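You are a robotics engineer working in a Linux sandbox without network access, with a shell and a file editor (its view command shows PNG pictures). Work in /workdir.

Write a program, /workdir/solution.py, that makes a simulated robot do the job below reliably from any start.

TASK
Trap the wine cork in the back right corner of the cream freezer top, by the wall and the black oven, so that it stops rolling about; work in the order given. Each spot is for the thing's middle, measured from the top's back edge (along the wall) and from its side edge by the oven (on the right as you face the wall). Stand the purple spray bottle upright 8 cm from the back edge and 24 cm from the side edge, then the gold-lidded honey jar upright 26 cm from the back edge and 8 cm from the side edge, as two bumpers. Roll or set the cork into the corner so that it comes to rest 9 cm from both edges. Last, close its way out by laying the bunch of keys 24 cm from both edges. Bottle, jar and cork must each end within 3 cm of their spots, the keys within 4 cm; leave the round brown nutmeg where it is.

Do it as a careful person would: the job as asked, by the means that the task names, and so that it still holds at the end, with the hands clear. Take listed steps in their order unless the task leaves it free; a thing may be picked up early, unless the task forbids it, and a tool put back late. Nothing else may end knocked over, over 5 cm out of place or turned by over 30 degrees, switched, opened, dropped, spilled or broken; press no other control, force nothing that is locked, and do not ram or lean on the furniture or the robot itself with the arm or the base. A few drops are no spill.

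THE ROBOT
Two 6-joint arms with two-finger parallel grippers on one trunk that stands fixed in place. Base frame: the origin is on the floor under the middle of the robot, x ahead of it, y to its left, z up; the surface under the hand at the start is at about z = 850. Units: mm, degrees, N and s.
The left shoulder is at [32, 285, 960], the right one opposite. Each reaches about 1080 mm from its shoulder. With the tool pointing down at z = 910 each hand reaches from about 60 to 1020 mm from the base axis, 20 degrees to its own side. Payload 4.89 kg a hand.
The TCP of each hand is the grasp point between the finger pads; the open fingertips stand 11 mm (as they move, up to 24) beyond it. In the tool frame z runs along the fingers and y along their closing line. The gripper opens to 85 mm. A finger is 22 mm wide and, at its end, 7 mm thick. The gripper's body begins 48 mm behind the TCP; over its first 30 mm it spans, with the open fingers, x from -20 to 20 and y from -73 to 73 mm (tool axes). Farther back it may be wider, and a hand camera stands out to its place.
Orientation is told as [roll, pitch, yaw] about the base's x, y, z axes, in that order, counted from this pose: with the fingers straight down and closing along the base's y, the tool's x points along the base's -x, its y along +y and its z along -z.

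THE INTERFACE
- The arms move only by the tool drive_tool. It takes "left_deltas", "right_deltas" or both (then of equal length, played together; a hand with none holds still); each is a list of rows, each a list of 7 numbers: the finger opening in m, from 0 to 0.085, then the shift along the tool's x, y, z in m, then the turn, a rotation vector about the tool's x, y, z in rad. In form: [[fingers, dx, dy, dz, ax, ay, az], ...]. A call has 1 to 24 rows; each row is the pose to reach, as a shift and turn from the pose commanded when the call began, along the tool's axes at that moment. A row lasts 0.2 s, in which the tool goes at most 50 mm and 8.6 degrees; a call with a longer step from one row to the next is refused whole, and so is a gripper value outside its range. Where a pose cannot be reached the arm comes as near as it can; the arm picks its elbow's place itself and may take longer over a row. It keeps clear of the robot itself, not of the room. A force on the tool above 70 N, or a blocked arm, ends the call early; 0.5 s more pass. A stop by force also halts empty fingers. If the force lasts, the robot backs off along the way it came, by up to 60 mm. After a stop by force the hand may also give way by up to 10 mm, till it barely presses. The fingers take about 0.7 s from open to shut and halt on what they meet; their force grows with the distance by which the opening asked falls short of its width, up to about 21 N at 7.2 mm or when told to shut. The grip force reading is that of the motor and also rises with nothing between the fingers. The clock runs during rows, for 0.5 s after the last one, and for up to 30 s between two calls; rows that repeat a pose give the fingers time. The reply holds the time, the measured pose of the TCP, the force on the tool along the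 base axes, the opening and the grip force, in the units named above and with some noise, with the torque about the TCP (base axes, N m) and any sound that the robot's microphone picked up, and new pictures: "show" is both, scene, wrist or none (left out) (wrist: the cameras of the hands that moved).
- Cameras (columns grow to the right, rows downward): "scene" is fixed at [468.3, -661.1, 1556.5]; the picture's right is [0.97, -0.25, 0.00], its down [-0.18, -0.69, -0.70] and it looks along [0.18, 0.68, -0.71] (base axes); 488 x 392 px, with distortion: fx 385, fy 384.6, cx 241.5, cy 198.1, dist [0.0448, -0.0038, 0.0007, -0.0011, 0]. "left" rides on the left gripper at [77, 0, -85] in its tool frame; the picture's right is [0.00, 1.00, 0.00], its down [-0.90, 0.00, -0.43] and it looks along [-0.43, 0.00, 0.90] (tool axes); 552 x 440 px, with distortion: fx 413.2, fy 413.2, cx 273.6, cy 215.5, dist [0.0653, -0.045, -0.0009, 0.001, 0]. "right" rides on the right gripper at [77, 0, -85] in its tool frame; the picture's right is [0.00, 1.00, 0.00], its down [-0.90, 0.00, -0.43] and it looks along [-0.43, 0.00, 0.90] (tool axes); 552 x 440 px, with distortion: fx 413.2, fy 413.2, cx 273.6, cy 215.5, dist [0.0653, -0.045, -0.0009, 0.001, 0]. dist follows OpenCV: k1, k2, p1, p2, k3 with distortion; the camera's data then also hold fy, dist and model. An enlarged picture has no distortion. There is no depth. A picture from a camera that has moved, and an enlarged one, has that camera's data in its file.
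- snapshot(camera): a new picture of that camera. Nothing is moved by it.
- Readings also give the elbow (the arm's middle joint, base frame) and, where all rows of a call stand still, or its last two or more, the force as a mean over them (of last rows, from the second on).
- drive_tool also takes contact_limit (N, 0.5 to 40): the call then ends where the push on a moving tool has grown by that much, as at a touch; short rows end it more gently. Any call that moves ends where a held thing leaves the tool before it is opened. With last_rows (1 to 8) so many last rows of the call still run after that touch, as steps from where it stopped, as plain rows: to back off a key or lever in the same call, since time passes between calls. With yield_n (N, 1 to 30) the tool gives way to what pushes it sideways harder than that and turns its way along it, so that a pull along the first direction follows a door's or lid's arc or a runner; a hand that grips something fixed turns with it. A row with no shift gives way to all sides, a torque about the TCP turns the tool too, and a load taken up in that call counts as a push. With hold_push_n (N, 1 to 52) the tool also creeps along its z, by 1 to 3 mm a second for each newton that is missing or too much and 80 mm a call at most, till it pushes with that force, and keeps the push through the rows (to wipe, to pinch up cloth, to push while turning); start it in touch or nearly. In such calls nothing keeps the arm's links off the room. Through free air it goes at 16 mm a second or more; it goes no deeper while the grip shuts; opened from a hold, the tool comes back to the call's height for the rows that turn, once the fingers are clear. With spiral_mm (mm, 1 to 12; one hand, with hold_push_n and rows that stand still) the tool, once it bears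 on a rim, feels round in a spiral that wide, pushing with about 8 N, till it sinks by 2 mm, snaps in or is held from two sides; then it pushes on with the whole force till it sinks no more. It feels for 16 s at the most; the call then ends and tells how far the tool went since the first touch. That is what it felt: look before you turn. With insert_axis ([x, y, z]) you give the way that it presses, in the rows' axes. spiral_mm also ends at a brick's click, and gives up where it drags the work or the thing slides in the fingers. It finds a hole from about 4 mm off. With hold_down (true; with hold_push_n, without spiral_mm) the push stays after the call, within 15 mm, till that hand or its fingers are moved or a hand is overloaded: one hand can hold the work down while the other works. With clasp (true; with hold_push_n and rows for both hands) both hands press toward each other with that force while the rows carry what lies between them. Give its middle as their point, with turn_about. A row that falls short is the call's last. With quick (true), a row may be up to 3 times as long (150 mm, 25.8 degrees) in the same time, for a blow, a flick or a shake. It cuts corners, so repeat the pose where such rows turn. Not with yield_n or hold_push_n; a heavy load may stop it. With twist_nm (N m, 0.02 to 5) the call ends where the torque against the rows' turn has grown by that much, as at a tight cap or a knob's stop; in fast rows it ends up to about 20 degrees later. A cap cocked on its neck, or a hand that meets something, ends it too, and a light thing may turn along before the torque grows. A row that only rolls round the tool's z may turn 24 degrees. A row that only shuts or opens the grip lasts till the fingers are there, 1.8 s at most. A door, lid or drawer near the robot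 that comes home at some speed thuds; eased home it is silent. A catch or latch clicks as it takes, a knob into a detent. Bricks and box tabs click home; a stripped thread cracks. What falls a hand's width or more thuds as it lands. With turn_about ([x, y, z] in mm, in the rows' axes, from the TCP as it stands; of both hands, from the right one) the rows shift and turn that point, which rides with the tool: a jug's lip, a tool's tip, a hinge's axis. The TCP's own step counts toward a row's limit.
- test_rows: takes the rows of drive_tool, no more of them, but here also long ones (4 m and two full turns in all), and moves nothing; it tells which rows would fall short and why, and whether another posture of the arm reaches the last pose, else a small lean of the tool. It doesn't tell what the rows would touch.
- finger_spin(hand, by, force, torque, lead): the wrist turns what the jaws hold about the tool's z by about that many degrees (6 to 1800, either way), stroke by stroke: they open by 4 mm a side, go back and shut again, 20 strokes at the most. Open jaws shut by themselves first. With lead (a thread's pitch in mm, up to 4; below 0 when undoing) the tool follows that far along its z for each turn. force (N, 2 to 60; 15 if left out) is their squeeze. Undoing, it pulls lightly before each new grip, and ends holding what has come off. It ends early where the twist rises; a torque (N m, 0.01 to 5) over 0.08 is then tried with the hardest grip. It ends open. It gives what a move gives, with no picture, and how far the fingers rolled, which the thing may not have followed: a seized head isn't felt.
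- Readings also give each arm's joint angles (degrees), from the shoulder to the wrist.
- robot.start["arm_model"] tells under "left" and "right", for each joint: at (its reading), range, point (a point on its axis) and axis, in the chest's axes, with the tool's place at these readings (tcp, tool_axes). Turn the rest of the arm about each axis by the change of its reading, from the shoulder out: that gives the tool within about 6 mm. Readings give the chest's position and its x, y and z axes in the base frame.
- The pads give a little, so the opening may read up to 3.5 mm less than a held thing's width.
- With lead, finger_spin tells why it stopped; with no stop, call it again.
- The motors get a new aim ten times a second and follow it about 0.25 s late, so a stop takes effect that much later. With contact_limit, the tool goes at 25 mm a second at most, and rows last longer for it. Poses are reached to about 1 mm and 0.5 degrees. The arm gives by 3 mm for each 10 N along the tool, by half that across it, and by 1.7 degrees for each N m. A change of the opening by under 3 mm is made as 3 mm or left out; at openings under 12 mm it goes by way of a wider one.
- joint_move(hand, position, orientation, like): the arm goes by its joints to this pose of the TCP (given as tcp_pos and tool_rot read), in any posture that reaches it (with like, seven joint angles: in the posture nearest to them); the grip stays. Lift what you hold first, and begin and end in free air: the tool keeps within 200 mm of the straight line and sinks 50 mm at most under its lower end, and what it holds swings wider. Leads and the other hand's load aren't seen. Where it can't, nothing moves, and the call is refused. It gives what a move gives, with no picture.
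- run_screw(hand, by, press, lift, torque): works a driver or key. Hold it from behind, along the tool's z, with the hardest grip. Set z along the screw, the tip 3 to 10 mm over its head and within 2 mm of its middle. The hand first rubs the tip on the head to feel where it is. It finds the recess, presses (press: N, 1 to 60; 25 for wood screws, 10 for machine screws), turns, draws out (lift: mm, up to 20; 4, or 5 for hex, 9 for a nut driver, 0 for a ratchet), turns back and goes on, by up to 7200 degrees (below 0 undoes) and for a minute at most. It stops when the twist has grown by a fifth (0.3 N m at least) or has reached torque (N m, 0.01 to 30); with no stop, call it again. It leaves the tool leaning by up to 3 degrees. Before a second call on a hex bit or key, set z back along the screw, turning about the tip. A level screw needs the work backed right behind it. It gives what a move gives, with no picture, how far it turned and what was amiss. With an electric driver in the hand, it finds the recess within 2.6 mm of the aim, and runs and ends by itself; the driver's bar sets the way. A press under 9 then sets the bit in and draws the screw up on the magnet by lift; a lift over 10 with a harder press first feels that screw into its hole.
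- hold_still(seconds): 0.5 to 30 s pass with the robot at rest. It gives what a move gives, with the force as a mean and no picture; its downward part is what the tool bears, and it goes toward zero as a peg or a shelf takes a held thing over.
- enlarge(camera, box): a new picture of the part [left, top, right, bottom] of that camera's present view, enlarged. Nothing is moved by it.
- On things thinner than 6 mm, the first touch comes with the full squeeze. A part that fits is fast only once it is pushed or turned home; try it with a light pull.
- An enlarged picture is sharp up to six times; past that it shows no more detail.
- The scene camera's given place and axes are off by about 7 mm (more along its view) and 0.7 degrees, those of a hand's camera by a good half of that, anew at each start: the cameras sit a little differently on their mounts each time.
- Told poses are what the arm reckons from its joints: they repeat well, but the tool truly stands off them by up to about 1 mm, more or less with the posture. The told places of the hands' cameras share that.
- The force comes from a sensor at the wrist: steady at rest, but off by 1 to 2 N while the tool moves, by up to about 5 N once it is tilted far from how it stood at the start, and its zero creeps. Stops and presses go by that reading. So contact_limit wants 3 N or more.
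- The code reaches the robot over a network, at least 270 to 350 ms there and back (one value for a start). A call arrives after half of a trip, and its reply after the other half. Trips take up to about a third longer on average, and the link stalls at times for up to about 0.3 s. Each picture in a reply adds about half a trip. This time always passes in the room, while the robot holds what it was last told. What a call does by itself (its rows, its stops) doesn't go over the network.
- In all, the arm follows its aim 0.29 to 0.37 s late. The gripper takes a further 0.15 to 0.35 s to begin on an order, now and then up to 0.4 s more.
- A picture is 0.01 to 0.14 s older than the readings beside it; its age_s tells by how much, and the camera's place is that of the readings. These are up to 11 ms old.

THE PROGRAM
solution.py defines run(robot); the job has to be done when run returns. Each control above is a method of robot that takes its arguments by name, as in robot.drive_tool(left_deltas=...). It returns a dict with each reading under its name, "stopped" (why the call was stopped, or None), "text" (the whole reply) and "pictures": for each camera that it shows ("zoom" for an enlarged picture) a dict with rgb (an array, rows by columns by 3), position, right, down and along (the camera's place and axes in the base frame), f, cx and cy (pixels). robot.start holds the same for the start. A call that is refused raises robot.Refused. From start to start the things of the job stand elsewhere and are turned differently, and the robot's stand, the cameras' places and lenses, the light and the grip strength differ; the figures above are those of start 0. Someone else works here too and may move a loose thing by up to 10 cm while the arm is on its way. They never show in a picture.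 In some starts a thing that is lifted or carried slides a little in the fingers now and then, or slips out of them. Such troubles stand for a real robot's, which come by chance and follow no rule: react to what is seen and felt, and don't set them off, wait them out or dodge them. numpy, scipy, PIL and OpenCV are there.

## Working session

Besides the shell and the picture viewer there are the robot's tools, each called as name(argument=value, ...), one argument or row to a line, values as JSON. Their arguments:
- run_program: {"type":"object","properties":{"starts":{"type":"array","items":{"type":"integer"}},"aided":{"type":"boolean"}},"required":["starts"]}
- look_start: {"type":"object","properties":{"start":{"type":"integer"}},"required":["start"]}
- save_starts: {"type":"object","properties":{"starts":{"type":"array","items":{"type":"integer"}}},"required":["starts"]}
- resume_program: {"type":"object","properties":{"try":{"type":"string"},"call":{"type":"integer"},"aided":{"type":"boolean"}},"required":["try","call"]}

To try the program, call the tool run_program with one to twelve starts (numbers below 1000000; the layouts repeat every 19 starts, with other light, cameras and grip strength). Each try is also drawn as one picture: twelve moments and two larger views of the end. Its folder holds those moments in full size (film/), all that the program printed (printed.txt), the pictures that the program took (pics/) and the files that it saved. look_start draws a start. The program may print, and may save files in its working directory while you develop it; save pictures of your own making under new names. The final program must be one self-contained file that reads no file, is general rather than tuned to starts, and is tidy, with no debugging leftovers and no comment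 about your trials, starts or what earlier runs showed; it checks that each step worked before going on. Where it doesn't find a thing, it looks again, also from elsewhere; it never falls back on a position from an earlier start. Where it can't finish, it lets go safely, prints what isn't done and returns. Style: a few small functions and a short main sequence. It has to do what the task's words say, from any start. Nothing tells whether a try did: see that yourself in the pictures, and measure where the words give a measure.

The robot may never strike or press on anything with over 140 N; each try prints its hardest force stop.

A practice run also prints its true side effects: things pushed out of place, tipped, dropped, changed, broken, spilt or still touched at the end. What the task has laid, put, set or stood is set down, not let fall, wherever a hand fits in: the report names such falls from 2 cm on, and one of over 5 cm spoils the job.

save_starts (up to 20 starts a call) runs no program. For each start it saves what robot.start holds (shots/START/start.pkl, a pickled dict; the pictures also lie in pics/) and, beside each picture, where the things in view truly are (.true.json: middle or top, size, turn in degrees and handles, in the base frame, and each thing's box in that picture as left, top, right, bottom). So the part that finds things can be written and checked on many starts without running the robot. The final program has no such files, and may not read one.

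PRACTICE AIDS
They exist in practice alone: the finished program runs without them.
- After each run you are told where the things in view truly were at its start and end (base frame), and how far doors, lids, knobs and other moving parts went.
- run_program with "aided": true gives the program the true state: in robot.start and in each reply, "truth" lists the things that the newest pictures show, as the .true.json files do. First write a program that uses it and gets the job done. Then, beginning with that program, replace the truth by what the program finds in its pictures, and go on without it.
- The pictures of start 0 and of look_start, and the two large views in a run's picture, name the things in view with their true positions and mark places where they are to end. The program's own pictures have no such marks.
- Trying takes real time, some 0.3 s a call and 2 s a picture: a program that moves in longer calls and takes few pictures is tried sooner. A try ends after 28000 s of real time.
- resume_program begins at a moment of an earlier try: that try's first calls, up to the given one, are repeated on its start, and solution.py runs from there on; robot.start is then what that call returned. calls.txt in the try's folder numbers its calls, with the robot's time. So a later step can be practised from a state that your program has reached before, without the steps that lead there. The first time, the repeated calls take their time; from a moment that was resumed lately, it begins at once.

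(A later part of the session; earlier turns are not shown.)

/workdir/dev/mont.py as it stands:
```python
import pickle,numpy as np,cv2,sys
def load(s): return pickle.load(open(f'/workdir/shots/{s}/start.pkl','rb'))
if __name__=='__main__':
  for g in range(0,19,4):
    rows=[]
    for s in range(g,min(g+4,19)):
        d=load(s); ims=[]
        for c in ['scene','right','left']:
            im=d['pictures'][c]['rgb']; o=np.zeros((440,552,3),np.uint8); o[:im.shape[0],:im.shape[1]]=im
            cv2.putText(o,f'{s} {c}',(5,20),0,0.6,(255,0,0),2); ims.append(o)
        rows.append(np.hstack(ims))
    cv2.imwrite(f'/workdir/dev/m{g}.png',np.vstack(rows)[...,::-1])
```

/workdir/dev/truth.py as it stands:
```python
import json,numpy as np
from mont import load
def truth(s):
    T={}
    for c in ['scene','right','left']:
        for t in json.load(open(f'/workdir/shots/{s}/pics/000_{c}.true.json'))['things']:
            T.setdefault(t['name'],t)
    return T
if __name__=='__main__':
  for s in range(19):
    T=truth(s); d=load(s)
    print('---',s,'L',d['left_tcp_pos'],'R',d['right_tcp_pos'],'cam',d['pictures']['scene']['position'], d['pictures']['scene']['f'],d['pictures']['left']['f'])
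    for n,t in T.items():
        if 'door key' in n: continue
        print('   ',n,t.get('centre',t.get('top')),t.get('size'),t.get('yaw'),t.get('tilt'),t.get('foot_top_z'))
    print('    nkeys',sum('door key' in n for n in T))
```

run_program(
  starts=[13],
  aided=true,
)

```text
start 13: the program ran to its end; ended at 51 s after 22 calls; force stops 0; side effects: none; picture: runs/002_start13/film.png
truly, at the start (base frame, mm): spray bottle middle [677.0, -49.0, 943.0], turned -2.0 degrees; freezer top top [661.0, -39.0, 850.0], turned -135.0 degrees; honey jar middle [502.0, -81.0, 900.0], turned -3.0 degrees; cork middle [532.0, 45.0, 860.0], turned 131.0 degrees; key bunch middle [576.0, 197.0, 856.0], turned -76.0 degrees; nutmeg middle [626.0, -230.0, 858.0], turned -135.0 degrees; third door key middle [610.0, 187.0, 858.0], turned to -0.0 degrees (shut -14.0, open 14.0); second door key middle [615.0, 172.0, 855.0], turned to -0.0 degrees (shut -14.0, open 14.0); first door key middle [614.0, 181.0, 851.0], turned to 0.0 degrees (shut -14.0, open 14.0); sixth door key middle [596.0, 144.0, 858.0], turned to 0.0 degrees (shut -14.0, open 14.0); eighth door key middle [554.0, 154.0, 855.0], turned to 0.0 degrees (shut -14.0, open 14.0); fifth door key middle [585.0, 141.0, 855.0], turned to 0.0 degrees (shut -14.0, open 14.0); seventh door key middle [550.0, 160.0, 851.0], turned to 0.0 degrees (shut -14.0, open 14.0); fourth door key middle [592.0, 142.0, 851.0], turned to 0.0 degrees (shut -14.0, open 14.0); oven door middle [975.0, -520.0, 1052.0], turned to 0.0 degrees (shut 0.0, open 88.0)
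truly, at the end (base frame, mm): spray bottle middle [677.0, -49.0, 943.0], turned -2.0 degrees; freezer top top [661.0, -39.0, 850.0], turned -135.0 degrees; honey jar middle [502.0, -81.0, 900.0], turned -3.0 degrees; cork middle [532.0, 45.0, 860.0], turned 131.0 degrees; key bunch middle [576.0, 197.0, 856.0], turned -76.0 degrees; spray trigger middle [648.0, -47.0, 991.0], turned to -0.0 degrees (shut 0.0, open 20.0); nutmeg middle [626.0, -230.0, 858.0], turned -135.0 degrees; eighth door key middle [554.0, 154.0, 855.0], turned to 0.0 degrees (shut -14.0, open 14.0); seventh door key middle [550.0, 160.0, 851.0], turned to 0.0 degrees (shut -14.0, open 14.0); third door key middle [610.0, 187.0, 858.0], turned to -0.0 degrees (shut -14.0, open 14.0); fifth door key middle [585.0, 141.0, 855.0], turned to 0.0 degrees (shut -14.0, open 14.0); sixth door key middle [596.0, 144.0, 858.0], turned to 0.0 degrees (shut -14.0, open 14.0); second door key middle [615.0, 172.0, 855.0], turned to -0.0 degrees (shut -14.0, open 14.0); first door key middle [614.0, 181.0, 851.0], turned to 0.0 degrees (shut -14.0, open 14.0); fourth door key middle [592.0, 142.0, 851.0], turned to 0.0 degrees (shut -14.0, open 14.0)
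truly, parts that move: third door key turns from -14 (shut) to 14 (open) degrees: -0 at the start, -0 to -0 on the way, -0 at the end; second door key turns from -14 (shut) to 14 (open) degrees: -0 at the start, -0 to -0 on the way, -0 at the end; first door key turns from -14 (shut) to 14 (open) degrees: 0 at the start, 0 to 0 on the way, 0 at the end; sixth door key turns from -14 (shut) to 14 (open) degrees: 0 at the start, 0 to 0 on the way, 0 at the end; eighth door key turns from -14 (shut) to 14 (open) degrees: 0 at the start, 0 to 0 on the way, 0 at the end; fifth door key turns from -14 (shut) to 14 (open) degrees: 0 at the start, 0 to 0 on the way, 0 at the end; seventh door key turns from -14 (shut) to 14 (open) degrees: 0 at the start, 0 to 0 on the way, 0 at the end; fourth door key turns from -14 (shut) to 14 (open) degrees: 0 at the start, 0 to 0 on the way, 0 at the end
es', 'left_elbow', 'right_tcp_pos', 'right_tool_rot', 'right_wrist_force', 'right_torque', 'right_grip_width', 'right_finger_force', 'right_joint angles', 'right_elbow', "right joints allow a turn about the tool's z of", 'chest position', 'chest axes', 'truth', 'pictures'])
right go [ 600.  -60. 1300.] err [-0.6 -1.2 -0.2] 0.0 None [21.7, 28.3, 0.0, 29.7, 58.0, 90.0, 21.7] [-0.4, 0.2, -0.1] 85.3 0.0 t 9.2
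right go [ 720.  -40. 1300.] err [-76.8 -14.2  -0.8] 0.17 None [20.9, 44.1, 0.0, 1.1, 45.4, 90.0, 20.8] [-0.9, -0.3, -0.2] 85.3 0.1 t 10.7
right go [ 720.  -40. 1300.] err [-77.9 -13.4  -0.5] 0.44 None [27.6, 30.6, 0.0, 30.5, 67.8, 109.0, 71.3] [-0.6, -0.7, 0.1] 85.3 0.0 t 14.4
right go [ 650. -100. 1300.] err [-77.4 -14.   -0.9] 0.52 None [34.1, 10.7, 0.0, 68.7, 90.7, 134.1, 74.5] [-1.2, -0.3, 0.3] 85.3 0.0 t 16.4
right go [ 650. -100. 1300.] err [-77.4 -13.4  -0.9] 0.54 None [11.1, -1.9, 0.0, 80.3, 104.6, 73.7, -30.2] [-0.3, 0.6, -1.0] 85.3 0.0 t 20.2
right go [ 620.  -49. 1150.] err [-77.2 -13.4  -1.6] 0.25 None [23.6, 12.7, 0.0, 75.1, 87.9, 89.9, 23.5] [-1.2, -0.5, 0.4] 85.3 0.1 t 22.9
right go [ 560.  -49. 1100.] err [-77.4 -13.7  -1.7] 0.32 None [30.8, -0.4, 0.0, 103.7, 120.9, 100.2, 29.1] [-0.2, 0.3, -0.2] 85.3 0.1 t 25.2
right go [ 677. -190. 1100.] err [-76.7 -13.7  -1.3] 0.62 None [8.3, 10.1, 0.0, 85.5, 95.8, 89.6, -81.9] [-0.4, 0.7, -0.5] 85.3 0.1 t 29.2
right go [ 677. -190. 1040.] err [-76.2 -12.7  -0.9] 0.49 None [-6.0, 8.3, 0.0, 102.2, 106.8, 55.0, -97.1] [-0.5, 1.2, -1.2] 85.3 0.0 t 31.1
right go [ 677. -190. 1150.] err [-76.8 -13.4  -1. ] 0.3 None [8.4, 9.9, 0.0, 78.3, 88.4, 89.8, -81.5] [-0.3, 0.4, -1.0] 85.3 0.1 t 33.4
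right go [ 500. -150. 1150.] err [-76.7 -13.5  -2.2] 0.51 None [17.8, -9.4, 0.0, 98.0, 89.1, 90.2, 17.7] [0.1, 0.8, -0.2] 85.3 0.1 t 36.9
left go [ 450.  250. 1150.] err [-0.1  0.4 -0.8] 0.17 None [5.2, -11.9, 0.0, 99.6, 87.6, 90.1, -84.9] [-0.7, 0.4, 0.1] 85.3 0.1 t 40.5
left go [ 450.  250. 1200.] err [-0.5  0.3 -0.3] 0.21 None [-22.5, -15.9, 0.0, 101.8, 61.6, 44.8, -122.6] [-0.3, 1.3, -1.1] 85.3 0.2 t 43.1
right go [ 500. -150. 1150.] err [-76.5 -13.4  -2.1] 0.44 None [17.6, -9.4, 0.0, 98.0, 88.9, 89.8, -72.3] [-0.7, 0.1, -0.5] 85.3 0.0 t 47.0
right go [ 500. -150. 1150.] err [-76.5 -13.4  -2.1] 0.47 None [17.6, -9.4, 0.0, 98.0, 88.9, 89.8, -72.2] [-0.6, 0.6, -0.9] 20.4 0.1 t 49.4
right go [ 500. -150. 1150.] err [-76.5 -13.4  -2.1] 0.47 None [17.6, -9.4, 0.0, 98.0, 88.9, 89.8, -72.2] [-0.7, 0.3, -0.8] 20.4 0.0 t 50.6
```

```bash
cd /workdir/runs/002_start13; ls . pics; head -40 printed.txt | cut -c1-300; cat calls.txt | cut -c1-150| head -8; cat > /workdir/dev/sheet.py <<'E'
import sys,cv2,numpy as np,glob,os
def sheet(files,out,cols=3,sc=1.0):
    ims=[]
    for f in files:
        im=cv2.imread(f); k=min(552/im.shape[1],440/im.shape[0]); im=cv2.resize(im,None,fx=k,fy=k,interpolation=cv2.INTER_AREA)
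        o=np.zeros((440,552,3),np.uint8); o[:im.shape[0],:im.shape[1]]=im[:440,:552]
        cv2.putText(o,os.path.basename(f)[:-4],(5,22),0,0.7,(0,0,255),2); ims.append(cv2.resize(o,None,fx=sc,fy=sc,interpolation=cv2.INTER_AREA))
    while len(ims)%cols: ims.append(ims[0]*0)
    cv2.imwrite(out,np.vstack([np.hstack(ims[i:i+cols]) for i in range(0,len(ims),cols)]))
if __name__=='__main__':
    sheet(sys.argv[3:],'/workdir/dev/sheet.png',int(sys.argv[1]),float(sys.argv[2]))
E
python3 /workdir/dev/sheet.py 4 0.9 $(ls pics/*.png | grep -v 000_)
```

```text
.:
calls.txt
film
film.png
pics
printed.txt
solution.py

pics:
000_left.json
000_left.png
000_right.json
000_right.png
000_scene.json
000_scene.png
003_right.json
003_right.png
003_scene.json
003_scene.png
004_right.json
004_right.png
005_right.json
005_right.png
006_right.json
006_right.png
008_right.json
008_right.png
009_right.json
009_right.png
011_right.json
011_right.png
012_zoom.json
012_zoom.png
013_right.json
013_right.png
016_right.json
016_right.png
021_left.json
021_left.png
021_scene.json
021_scene.png
023_left.json
023_left.png
026_right.json
026_right.png
027_left.json
027_left.png
left go [ 560.  200. 1250.] err [-0.5  0.  -0.3] 0.0 None [9.6, 7.1, 0.0, 66.6, 73.7, 90.0, 9.6] [-0.1, 0.1, -0.3] 85.3 0.0 t 1.7
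left go [ 330.  330. 1250.] err [-0.4 -0.1 -0.8] 0.28 None [-9.8, -29.3, 0.0, 95.2, 66.0, 89.8, -9.8] [0.0, 0.0, -0.1] 85.3 0.1 t 4.1
right go [ 600. -200. 1300.] err [-0.4 -0.6  0.1] 0.1 None [8.8, 15.6, 0.0, 48.3, 64.0, 90.0, 8.8] [-0.5, 0.0, -0.3] 85.3 0.0 t 6.2
time: 6.2
left_tcp_pos: [330.4, 329.8, 1249.3]
left_tool_rot: [0.0, 0.0, 0.0]
left_wrist_force: [0.2, -0.1, -0.2]
left_torque: [0.0, 0.02, 0.0]
left_grip_width: 85.3
left_finger_force: 0.0
left_joint angles: [-9.6, -29.1, 0.0, 95.0, 65.9, 90.0, -9.6]
left_elbow: [-143.1, 379.1, 1331.2]
right_tcp_pos: [599.6, -200.6, 1300.1]
right_tool_rot: [0.0, -0.1, 0.0]
right_wrist_force: [-0.5, 0.0, -0.3]
right_torque: [-0.01, -0.07, -0.01]
right_grip_width: 85.3
right_finger_force: 0.0
right_joint angles: [8.8, 15.6, 0.0, 48.3, 64.0, 90.0, 8.8]
right_elbow: [172.0, -396.1, 1368.8]
right joints allow a turn about the tool's z of: [160.0, -180.0]
chest position: [-0.0, 0.0, 959.9]
chest axes: [[1.0, 0.0, -0.0001], [0.0, 1.0, 0.0], [0.0001, 0.0, 1.0]]
dict_keys(['stopped', 'text', 'time', 'left_tcp_pos', 'left_tool_rot', 'left_wrist_force', 'left_torque', 'left_grip_width', 'left_finger_force', 'left_joint angles', 'left_elbow', 'right_tcp_pos', 'right_tool_rot', 'right_wrist_force', 'right_torque', 'right_grip_width', 'right_finger_force', 'righ
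right go [ 600.  -60. 1300.] err [-0.6 -1.2 -0.2] 0.0 None [21.7, 28.3, 0.0, 29.7, 58.0, 90.0, 21.7] [-0.4, 0.2, -0.1] 85.3 0.0 t 9.2
right go [ 720.  -40. 1300.] err [-76.8 -14.2  -0.8] 0.17 None [20.9, 44.1, 0.0, 1.1, 45.4, 90.0, 20.8] [-0.9, -0.3, -0.2] 85.3 0.1 t 10.7
right go [ 720.  -40. 1300.] err [-77.9 -13.4  -0.5] 0.44 None [27.6, 30.6, 0.0, 30.5, 67.8, 109.0, 71.3] [-0.6, -0.7, 0.1] 85.3 0.0 t 14.4
right go [ 650. -100. 1300.] err [-77.4 -14.   -0.9] 0.52 None [34.1, 10.7, 0.0, 68.7, 90.7, 134.1, 74.5] [-1.2, -0.3, 0.3] 85.3 0.0 t 16.4
right go [ 650. -100. 1300.] err [-77.4 -13.4  -0.9] 0.54 None [11.1, -1.9, 0.0, 80.3, 104.6, 73.7, -30.2] [-0.3, 0.6, -1.0] 85.3 0.0 t 20.2
right go [ 620.  -49. 1150.] err [-77.2 -13.4  -1.6] 0.25 None [23.6, 12.7, 0.0, 75.1, 87.9, 89.9, 23.5] [-1.2, -0.5, 0.4] 85.3 0.1 t 22.9
right go [ 560.  -49. 1100.] err [-77.4 -13.7  -1.7] 0.32 None [30.8, -0.4, 0.0, 103.7, 120.9, 100.2, 29.1] [-0.2, 0.3, -0.2] 85.3 0.1 t 25.2
right go [ 677. -190. 1100.] err [-76.7 -13.7  -1.3] 0.62 None [8.3, 10.1, 0.0, 85.5, 95.8, 89.6, -81.9] [-0.4, 0.7, -0.5] 85.3 0.1 t 29.2
right go [ 677. -190. 1040.] err [-76.2 -12.7  -0.9] 0.49 None [-6.0, 8.3, 0.0, 102.2, 106.8, 55.0, -97.1] [-0.5, 1.2, -1.2] 85.3 0.0 t 31.1
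right go [ 677. -190. 1150.] err [-76.8 -13.4  -1. ] 0.3 None [8.4, 9.9, 0.0, 78.3, 88.4, 89.8, -81.5] [-0.3, 0.4, -1.0] 85.3 0.1 t 33.4
right go [ 500. -150. 1150.] err [-76.7 -13.5  -2.2] 0.51 None [17.8, -9.4, 0.0, 98.0, 89.1, 90.2, 17.7] [0.1, 0.8, -0.2] 85.3 0.1 t 36.9
left go [ 450.  250. 1150.] err [-0.1  0.4 -0.8] 0.17 None [5.2, -11.9, 0.0, 99.6, 87.6, 90.1, -84.9] [-0.7, 0.4, 0.1] 85.3 0.1 t 40.5
left go [ 450.  250. 1200.] err [-0.5  0.3 -0.3] 0.21 None [-22.5, -15.9, 0.0, 101.8, 61.6, 44.8, -122.6] [-0.3, 1.3, -1.1] 85.3 0.2 t 43.1
right go [ 500. -150. 1150.] err [-76.5 -13.4  -2.1] 0.44 None [17.6, -9.4, 0.0, 98.0, 88.9, 89.8, -72.3] [-0.7, 0.1, -0.5] 85.3 0.0 t 47.0
right go [ 500. -150. 1150.] err [-76.5 -13.4  -2.1] 0.47 None [17.6, -9.4, 0.0, 98.0, 88.9, 89.8, -72.2] [-0.6, 0.6, -0.9] 20.4 0.1 t 49.4
right go [ 500. -150. 1150.] err [-76.5 -13.4  -2.1] 0.47 None [17.6, -9.4, 0.0, 98.0, 88.9, 89.8, -72.2] [-0.7, 0.3, -0.8] 20.4 0.0 t 50.6
1 1.7 s drive_tool
2 4.1 s drive_tool
3 6.2 s drive_tool
4 9.2 s drive_tool
5 10.7 s drive_tool
6 14.4 s drive_tool
7 16.4 s drive_tool
8 20.2 s drive_tool
```

View /workdir/dev/sheet.png

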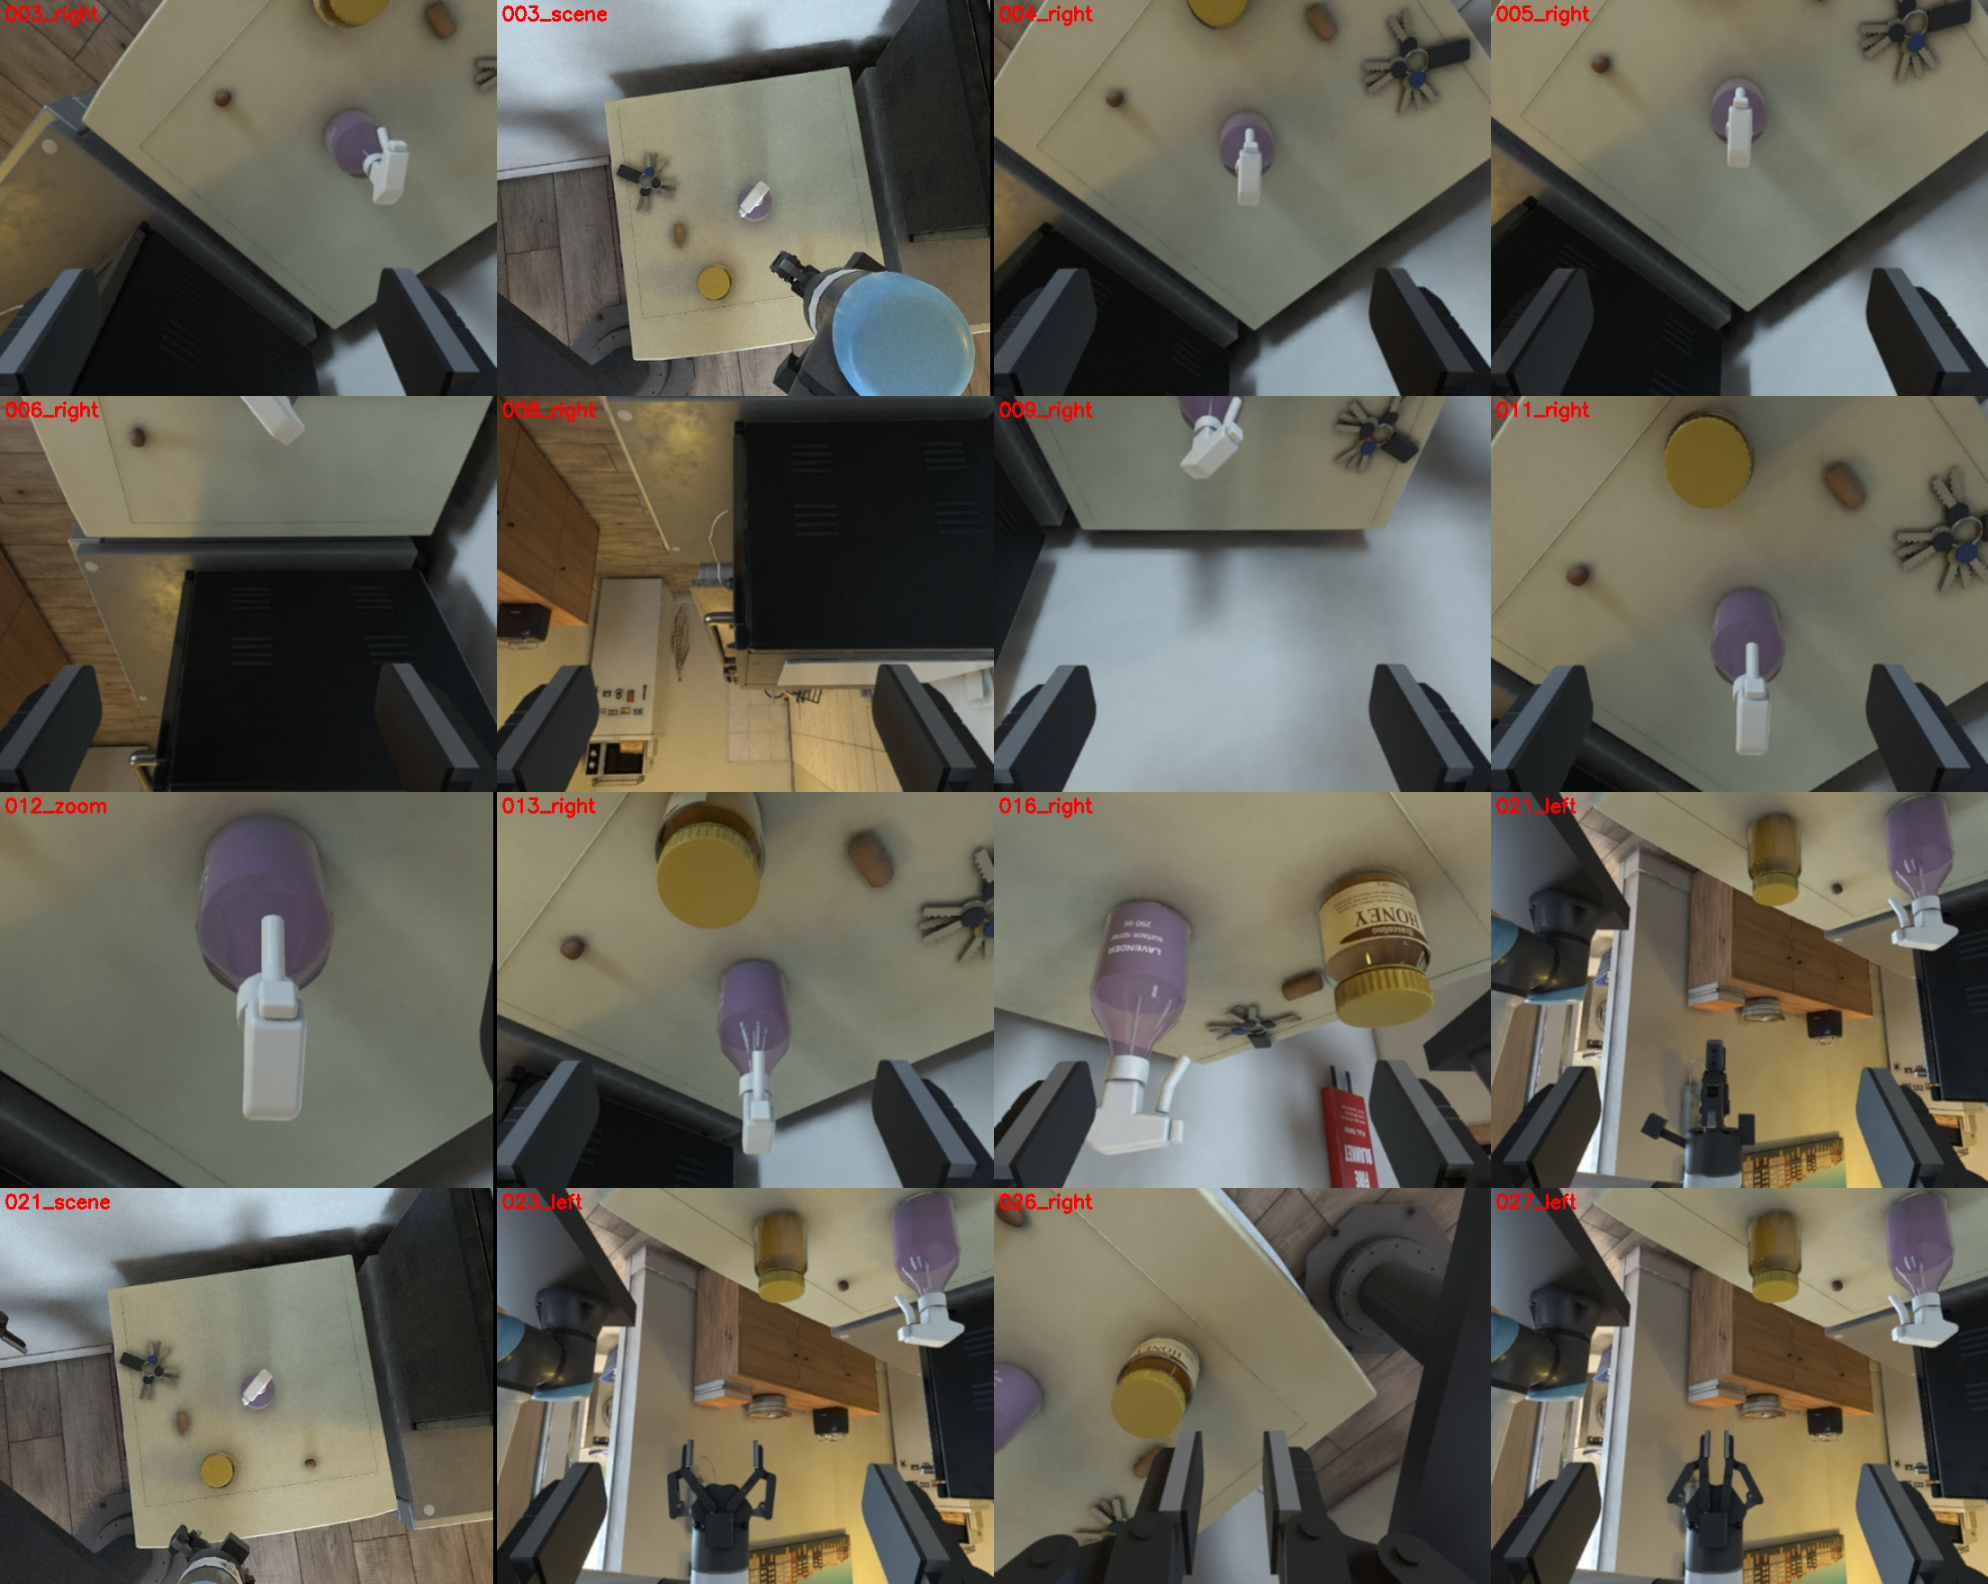

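```bash
cd /workdir; cat > dev/geo.py <<'E'
import json,cv2,numpy as np
def pic(path):
    d=json.load(open(path+'.json')); d={k:(np.array(v) if isinstance(v,list) else v) for k,v in d.items()}
    d['rgb']=cv2.imread(path+'.png')[...,::-1].copy(); return d
def project(p,X):
    Q=(X-p['position'])@np.array([p['right'],p['down'],p['along']]).T
    x,y=Q[...,0]/Q[...,2],Q[...,1]/Q[...,2]
    k1,k2,p1,p2,k3=p.get('dist',np.zeros(5)); r=np.minimum(x*x+y*y,1.2); g=1+r*(k1+r*(k2+r*k3))
    return np.stack([p['f']*(x*g+2*p1*x*y+p2*(r+2*x*x))+p['cx'],p.get('fy',p['f'])*(y*g+p1*(r+2*y*y)+2*p2*x*y)+p['cy']],-1)
def ray(p,uv):
    K=np.array([[p['f'],0,p['cx']],[0,p.get('fy',p['f']),p['cy']],[0,0,1]])
    n=cv2.undistortPoints(np.array(uv,float).reshape(-1,1,2),K,np.array(p.get('dist',np.zeros(5)),float)).reshape(-1,2)
    return n[:,:1]*p['right']+n[:,1:]*p['down']+p['along']
def tri(obs):
    A=np.zeros((3,3));b=np.zeros(3)
    for p,uv in obs:
        d=ray(p,uv)[0]; d/=np.linalg.norm(d); M=np.eye(3)-np.outer(d,d); A+=M; b+=M@p['position']
    return np.linalg.solve(A,b)
def plane(p,o,ex,ey,xr,yr,s,grid=10):
    xs=np.arange(xr[0],xr[1],1/s); ys=np.arange(yr[1],yr[0],-1/s)
    X=np.array(o)+xs[None,:,None]*np.array(ex)+ys[:,None,None]*np.array(ey)
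    uv=project(p,X).astype(np.float32)
    im=cv2.remap(p['rgb'],uv[...,0],uv[...,1],cv2.INTER_CUBIC)
    im=(255*(im/255.)**0.7).astype(np.uint8)
    g=im.copy()
    for x in range(int(np.ceil(xr[0]/grid))*grid,xr[1],grid):
        cv2.line(g,(int((x-xr[0])*s),0),(int((x-xr[0])*s),9999),(255,0,0) if x==0 else (0,255,255),1)
        if x%(2*grid)==0: cv2.putText(im,str(x),(int((x-xr[0])*s),12),0,0.4,(255,0,0),1)
    for y in range(int(np.ceil(yr[0]/grid))*grid,yr[1],grid):
        cv2.line(g,(0,int((yr[1]-y)*s)),(9999,int((yr[1]-y)*s)),(255,0,0) if y==0 else (0,255,255),1)
        if y%(2*grid)==0: cv2.putText(im,str(y),(0,int((yr[1]-y)*s)),0,0.4,(255,0,0),1)
    return cv2.addWeighted(im,0.7,g,0.3,0)
def save(name,im): cv2.imwrite('/workdir/dev/'+name,im[...,::-1])
E
cd dev; python3 - <<'E'
from geo import *
P=lambda n: pic('/workdir/runs/002_start13/pics/'+n)
a=plane(P('016_right'),[677,-49,850],[1,0,0],[0,0,1],(-70,60),(-10,200),4)
b=plane(P('016_right'),[502,-81,850],[.7,-.7,0],[0,0,1],(-60,60),(-10,200),4)
c=plane(P('021_left'),[423.3,-163.5,1148],[1,0,0],[0,0,1],(-120,80),(-30,180),4)
save('a.png',np.hstack([a,b,c]))
a=plane(P('023_left'),[423.3,-163.5,1148],[1,0,0],[0,0,1],(-90,90),(-40,170),3)
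b=plane(P('027_left'),[423.3,-163.5,1148],[1,0,0],[0,0,1],(-90,90),(-40,170),3)
c=plane(P('005_right'),[677,-49,1030],[1,0,0],[0,1,0],(-70,70),(-105,105),3)
s=.5**.5
d=plane(P('004_right'),[1067.3,-21,850],[s,-s,0],[s,s,0],(-580,100),(-630,70),1,50)
e=plane(P('021_scene'),[1067.3,-21,850],[s,-s,0],[s,s,0],(-600,120),(-650,50),1,50)
t=np.hstack([a,b,c]); u=np.hstack([d,e]); u=np.pad(u,((0,0),(0,t.shape[1]-u.shape[1]),(0,0)))
save('b.png',np.vstack([t,u]))
# oven corners
k=1/0.9
def uvz(X): return np.round([(X[:2]-[1067.3,-21])@[s,s],(X[:2]-[1067.3,-21])@[s,-s],X[2]])
print('oven bottom front',uvz(tri([(P('006_right'),(188*k,(571-396)*k)),(P('003_right'),(143*k,222*k)),(P('008_right'),((735-497)*k,(422-396)*k)),(P('005_right'),((1534-1491)*k,199*k))])))
p=P('008_right'); 
for uv in [((735-497)*k,(650-396)*k),((980-497)*k,(650-396)*k)]:
    d=ray(p,uv)[0]; 
    for vv in (60,80,100):
        t=(vv-(p['position'][:2]-[1067.3,-21])@[s,-s])/(d[:2]@[s,-s]); print(vv,uvz(p['position']+t*d))
E
```

```text
oven bottom front [-421.   68.  867.]
60 [-425.   60. 1222.]
80 [-425.   80. 1218.]
100 [-426.  100. 1214.]
60 [-128.   60. 1222.]
80 [-115.   80. 1219.]
100 [-102.  100. 1215.]
```

View /workdir/dev/a.png

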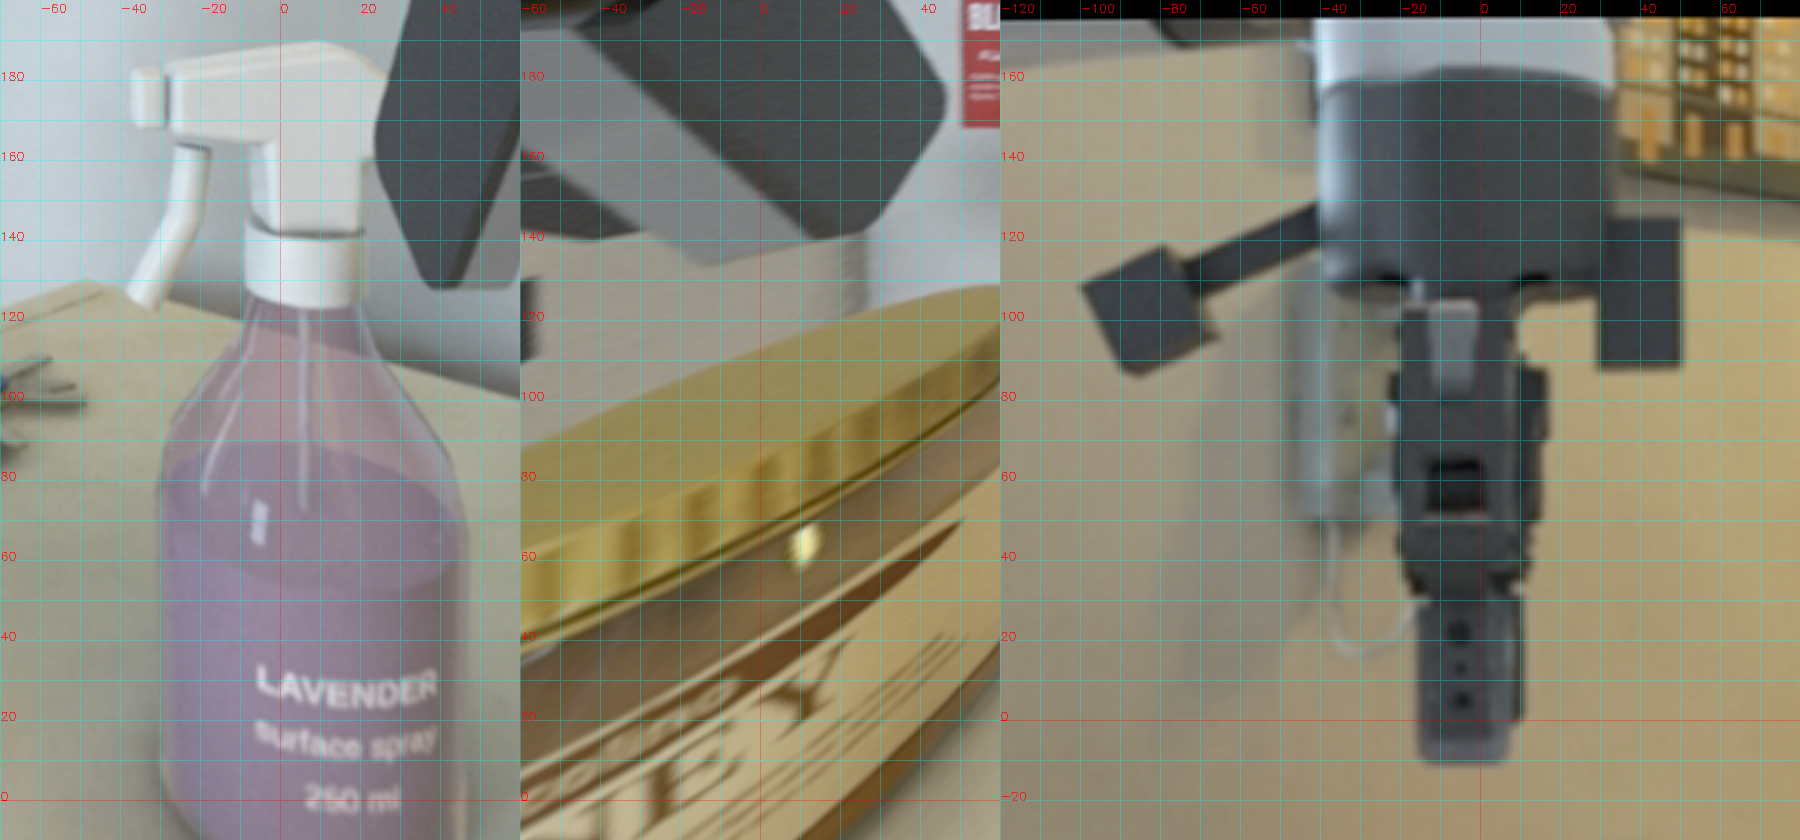

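View /workdir/dev/b.png

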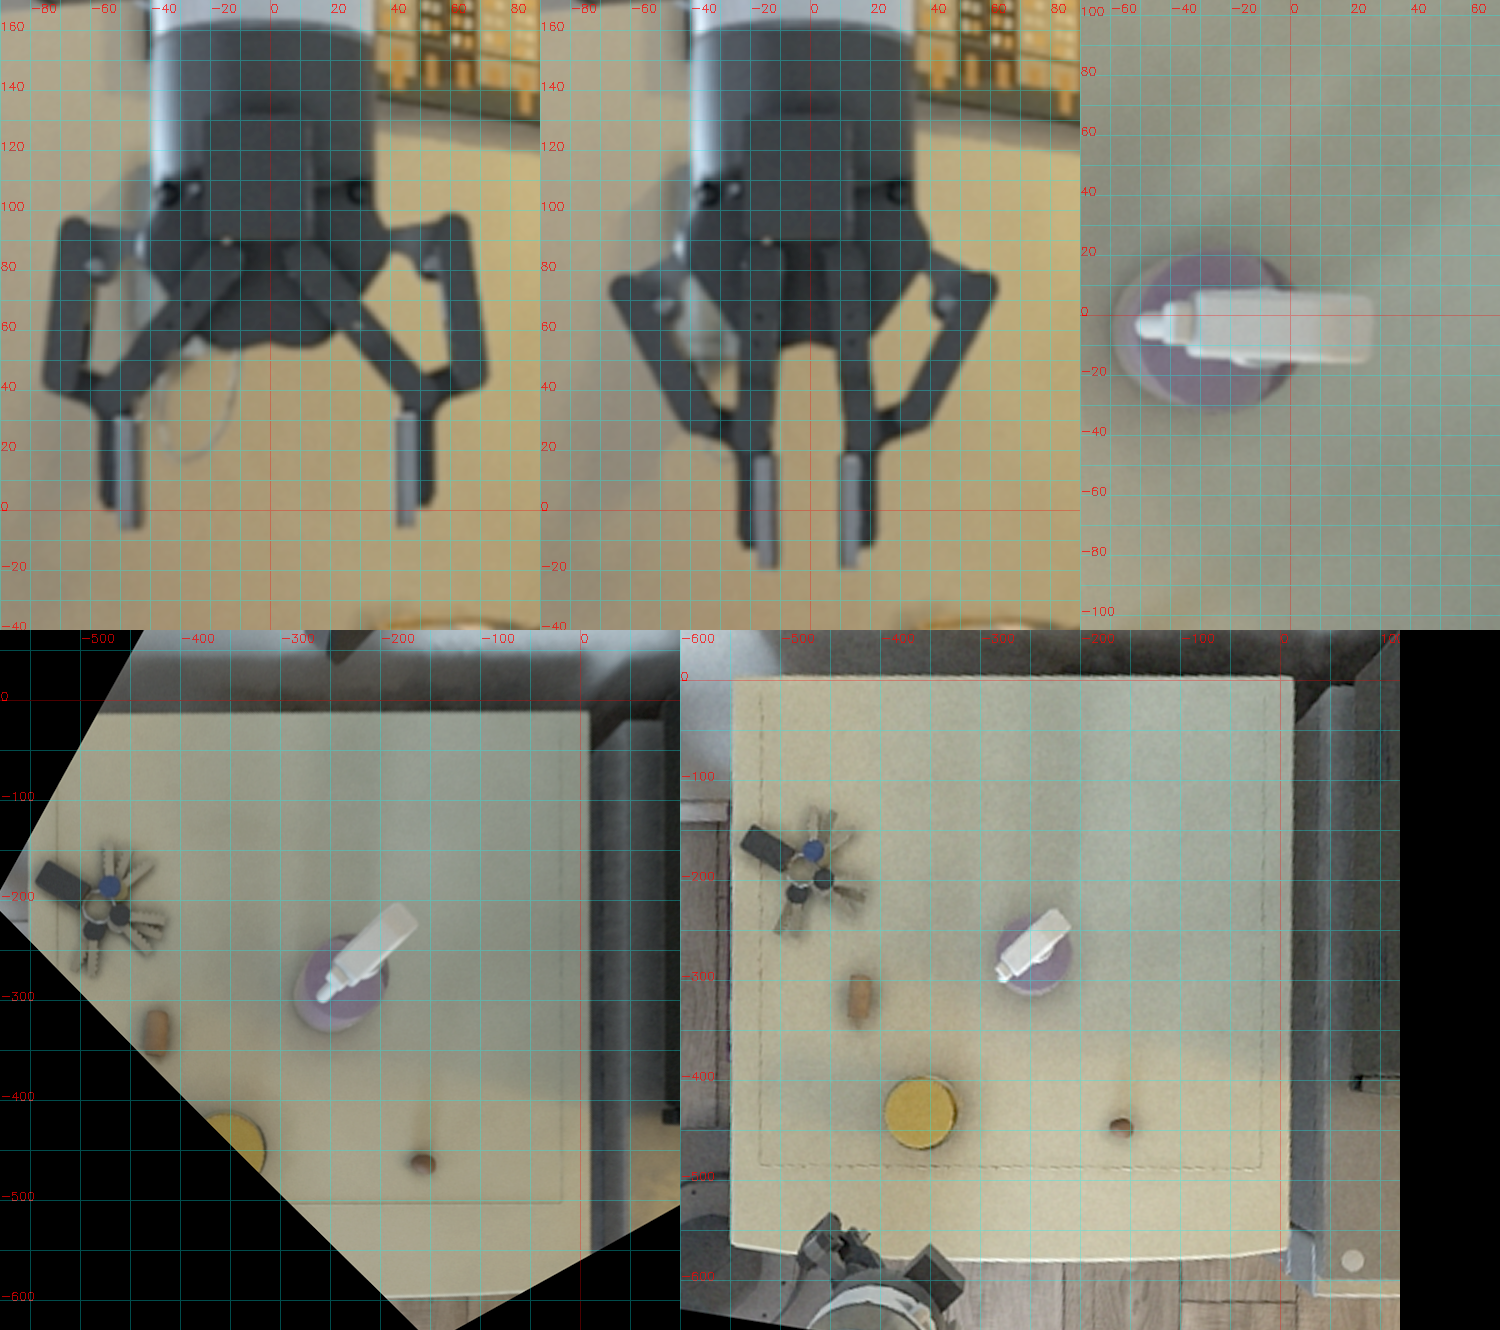

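```bash
cd /workdir/dev; python3 - <<'E'
from geo import *
from truth import *
s=.5**.5
def uv(X,c): return np.round([(np.array(X[:2])-c)@[s,s],(np.array(X[:2])-c)@[s,-s]]).astype(int)
G={'spray bottle':(-80,-240),'honey jar':(-260,-80),'cork':(-90,-90),'key bunch':(-240,-240)}
for i in range(19):
    T=truth(i); c=np.array(T['freezer top']['top'][:2])+[406.3,18]
    P={n:uv(T[n]['centre'],c) for n in list(G)+['nutmeg']}
    names=list(P); o=[]
    for k,n in enumerate(G):
        o.append(min((int(np.linalg.norm(P[m]-G[n])),m[:5]) for m in names[k+1:]))
    mn=min((int(np.linalg.norm(P[a]-P[b])),a[:5],b[:5]) for a in names for b in names if a<b)
    print(i,[tuple(map(int,p)) for p in P.values()],o,mn)
c=np.array([1067.3,-21])
# wall via sweep: correlation of views on planes u=const
P=lambda n: pic('/workdir/runs/002_start13/pics/'+n)
a,b=P('009_right'),P('021_scene')
ims=[]
for p in [load(14)['pictures']['scene'],load(6)['pictures']['scene'],load(11)['pictures']['scene'],load(7)['pictures']['scene']]:
    ims.append(cv2.resize(p['rgb'],None,fx=2,fy=2,interpolation=cv2.INTER_CUBIC))
save('a.png',np.vstack([np.hstack(ims[:2]),np.hstack(ims[2:])]))
E
```

```text
0 [(-291, -45), (-478, -250), (-325, -205), (-81, -361), (-415, -99)] [(121, 'key b'), (140, 'cork'), (271, 'key b'), (224, 'nutme')] (135, 'nutme', 'spray')
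1 [(-135, -292), (-533, -352), (-555, -159), (-144, -403), (-522, -99)] [(175, 'key b'), (262, 'nutme'), (317, 'key b'), (315, 'nutme')] (68, 'cork', 'nutme')
2 [(-195, -294), (-412, -382), (-374, -266), (-129, -522), (-502, -99)] [(286, 'key b'), (218, 'cork'), (412, 'nutme'), (297, 'nutme')] (122, 'cork', 'honey')
3 [(-70, -101), (-344, -395), (-569, -99), (-125, -347), (-395, -99)] [(116, 'key b'), (136, 'nutme'), (259, 'key b'), (209, 'nutme')] (174, 'cork', 'nutme')
4 [(-159, -29), (-552, -416), (-383, -352), (-256, -508), (-511, -101)] [(320, 'key b'), (251, 'nutme'), (421, 'nutme'), (304, 'nutme')] (180, 'cork', 'honey')
5 [(-111, -123), (-456, -327), (-290, -410), (-122, -393), (-399, -99)] [(158, 'key b'), (140, 'nutme'), (304, 'key b'), (212, 'nutme')] (168, 'cork', 'key b')
6 [(-318, -45), (-385, -443), (-324, -205), (-90, -504), (-532, -99)] [(246, 'cork'), (140, 'cork'), (414, 'key b'), (324, 'nutme')] (160, 'cork', 'spray')
7 [(-48, -63), (-490, -444), (-376, -210), (-203, -479), (-516, -100)] [(268, 'key b'), (174, 'cork'), (405, 'key b'), (309, 'nutme')] (178, 'cork', 'nutme')
8 [(-181, -130), (-393, -243), (-388, -362), (-295, -497), (-501, -99)] [(313, 'honey'), (241, 'nutme'), (411, 'nutme'), (296, 'nutme')] (119, 'cork', 'honey')
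9 [(-196, -188), (-494, -461), (-398, -269), (-146, -456), (-540, -98)] [(225, 'key b'), (234, 'cork'), (370, 'key b'), (331, 'nutme')] (214, 'cork', 'honey')
10 [(-324, -94), (-339, -483), (-499, -177), (-214, -514), (-486, -100)] [(305, 'key b'), (226, 'nutme'), (396, 'nutme'), (283, 'nutme')] (78, 'cork', 'nutme')
11 [(-236, -161), (-412, -516), (-217, -332), (-169, -474), (-381, -99)] [(165, 'cork'), (122, 'nutme'), (291, 'nutme'), (199, 'nutme')] (149, 'cork', 'key b')
12 [(-363, -216), (-437, -415), (-557, -387), (-128, -418), (-533, -99)] [(184, 'key b'), (273, 'nutme'), (330, 'key b'), (325, 'nutme')] (123, 'cork', 'honey')
13 [(-296, -256), (-442, -357), (-332, -425), (-193, -502), (-460, -164)] [(285, 'key b'), (216, 'nutme'), (377, 'nutme'), (232, 'nutme')] (129, 'cork', 'honey')
14 [(-280, -178), (-533, -194), (-519, -286), (-320, -419), (-460, -65)] [(299, 'key b'), (200, 'nutme'), (370, 'nutme'), (281, 'nutme')] (93, 'cork', 'honey')
15 [(-118, -62), (-451, -502), (-267, -282), (-253, -515), (-459, -60)] [(191, 'cork'), (200, 'nutme'), (370, 'nutme'), (283, 'nutme')] (198, 'honey', 'key b')
16 [(-116, -64), (-500, -270), (-405, -154), (-130, -409), (-460, -60)] [(176, 'key b'), (162, 'cork'), (321, 'key b'), (284, 'nutme')] (108, 'cork', 'nutme')
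17 [(-213, -248), (-516, -503), (-569, -347), (-105, -403), (-405, -99)] [(164, 'key b'), (146, 'nutme'), (313, 'key b'), (217, 'nutme')] (164, 'cork', 'honey')
18 [(-149, -272), (-480, -289), (-324, -123), (-157, -518), (-459, -140)] [(270, 'cork'), (77, 'cork'), (372, 'nutme'), (240, 'nutme')] (136, 'cork', 'nutme')
```

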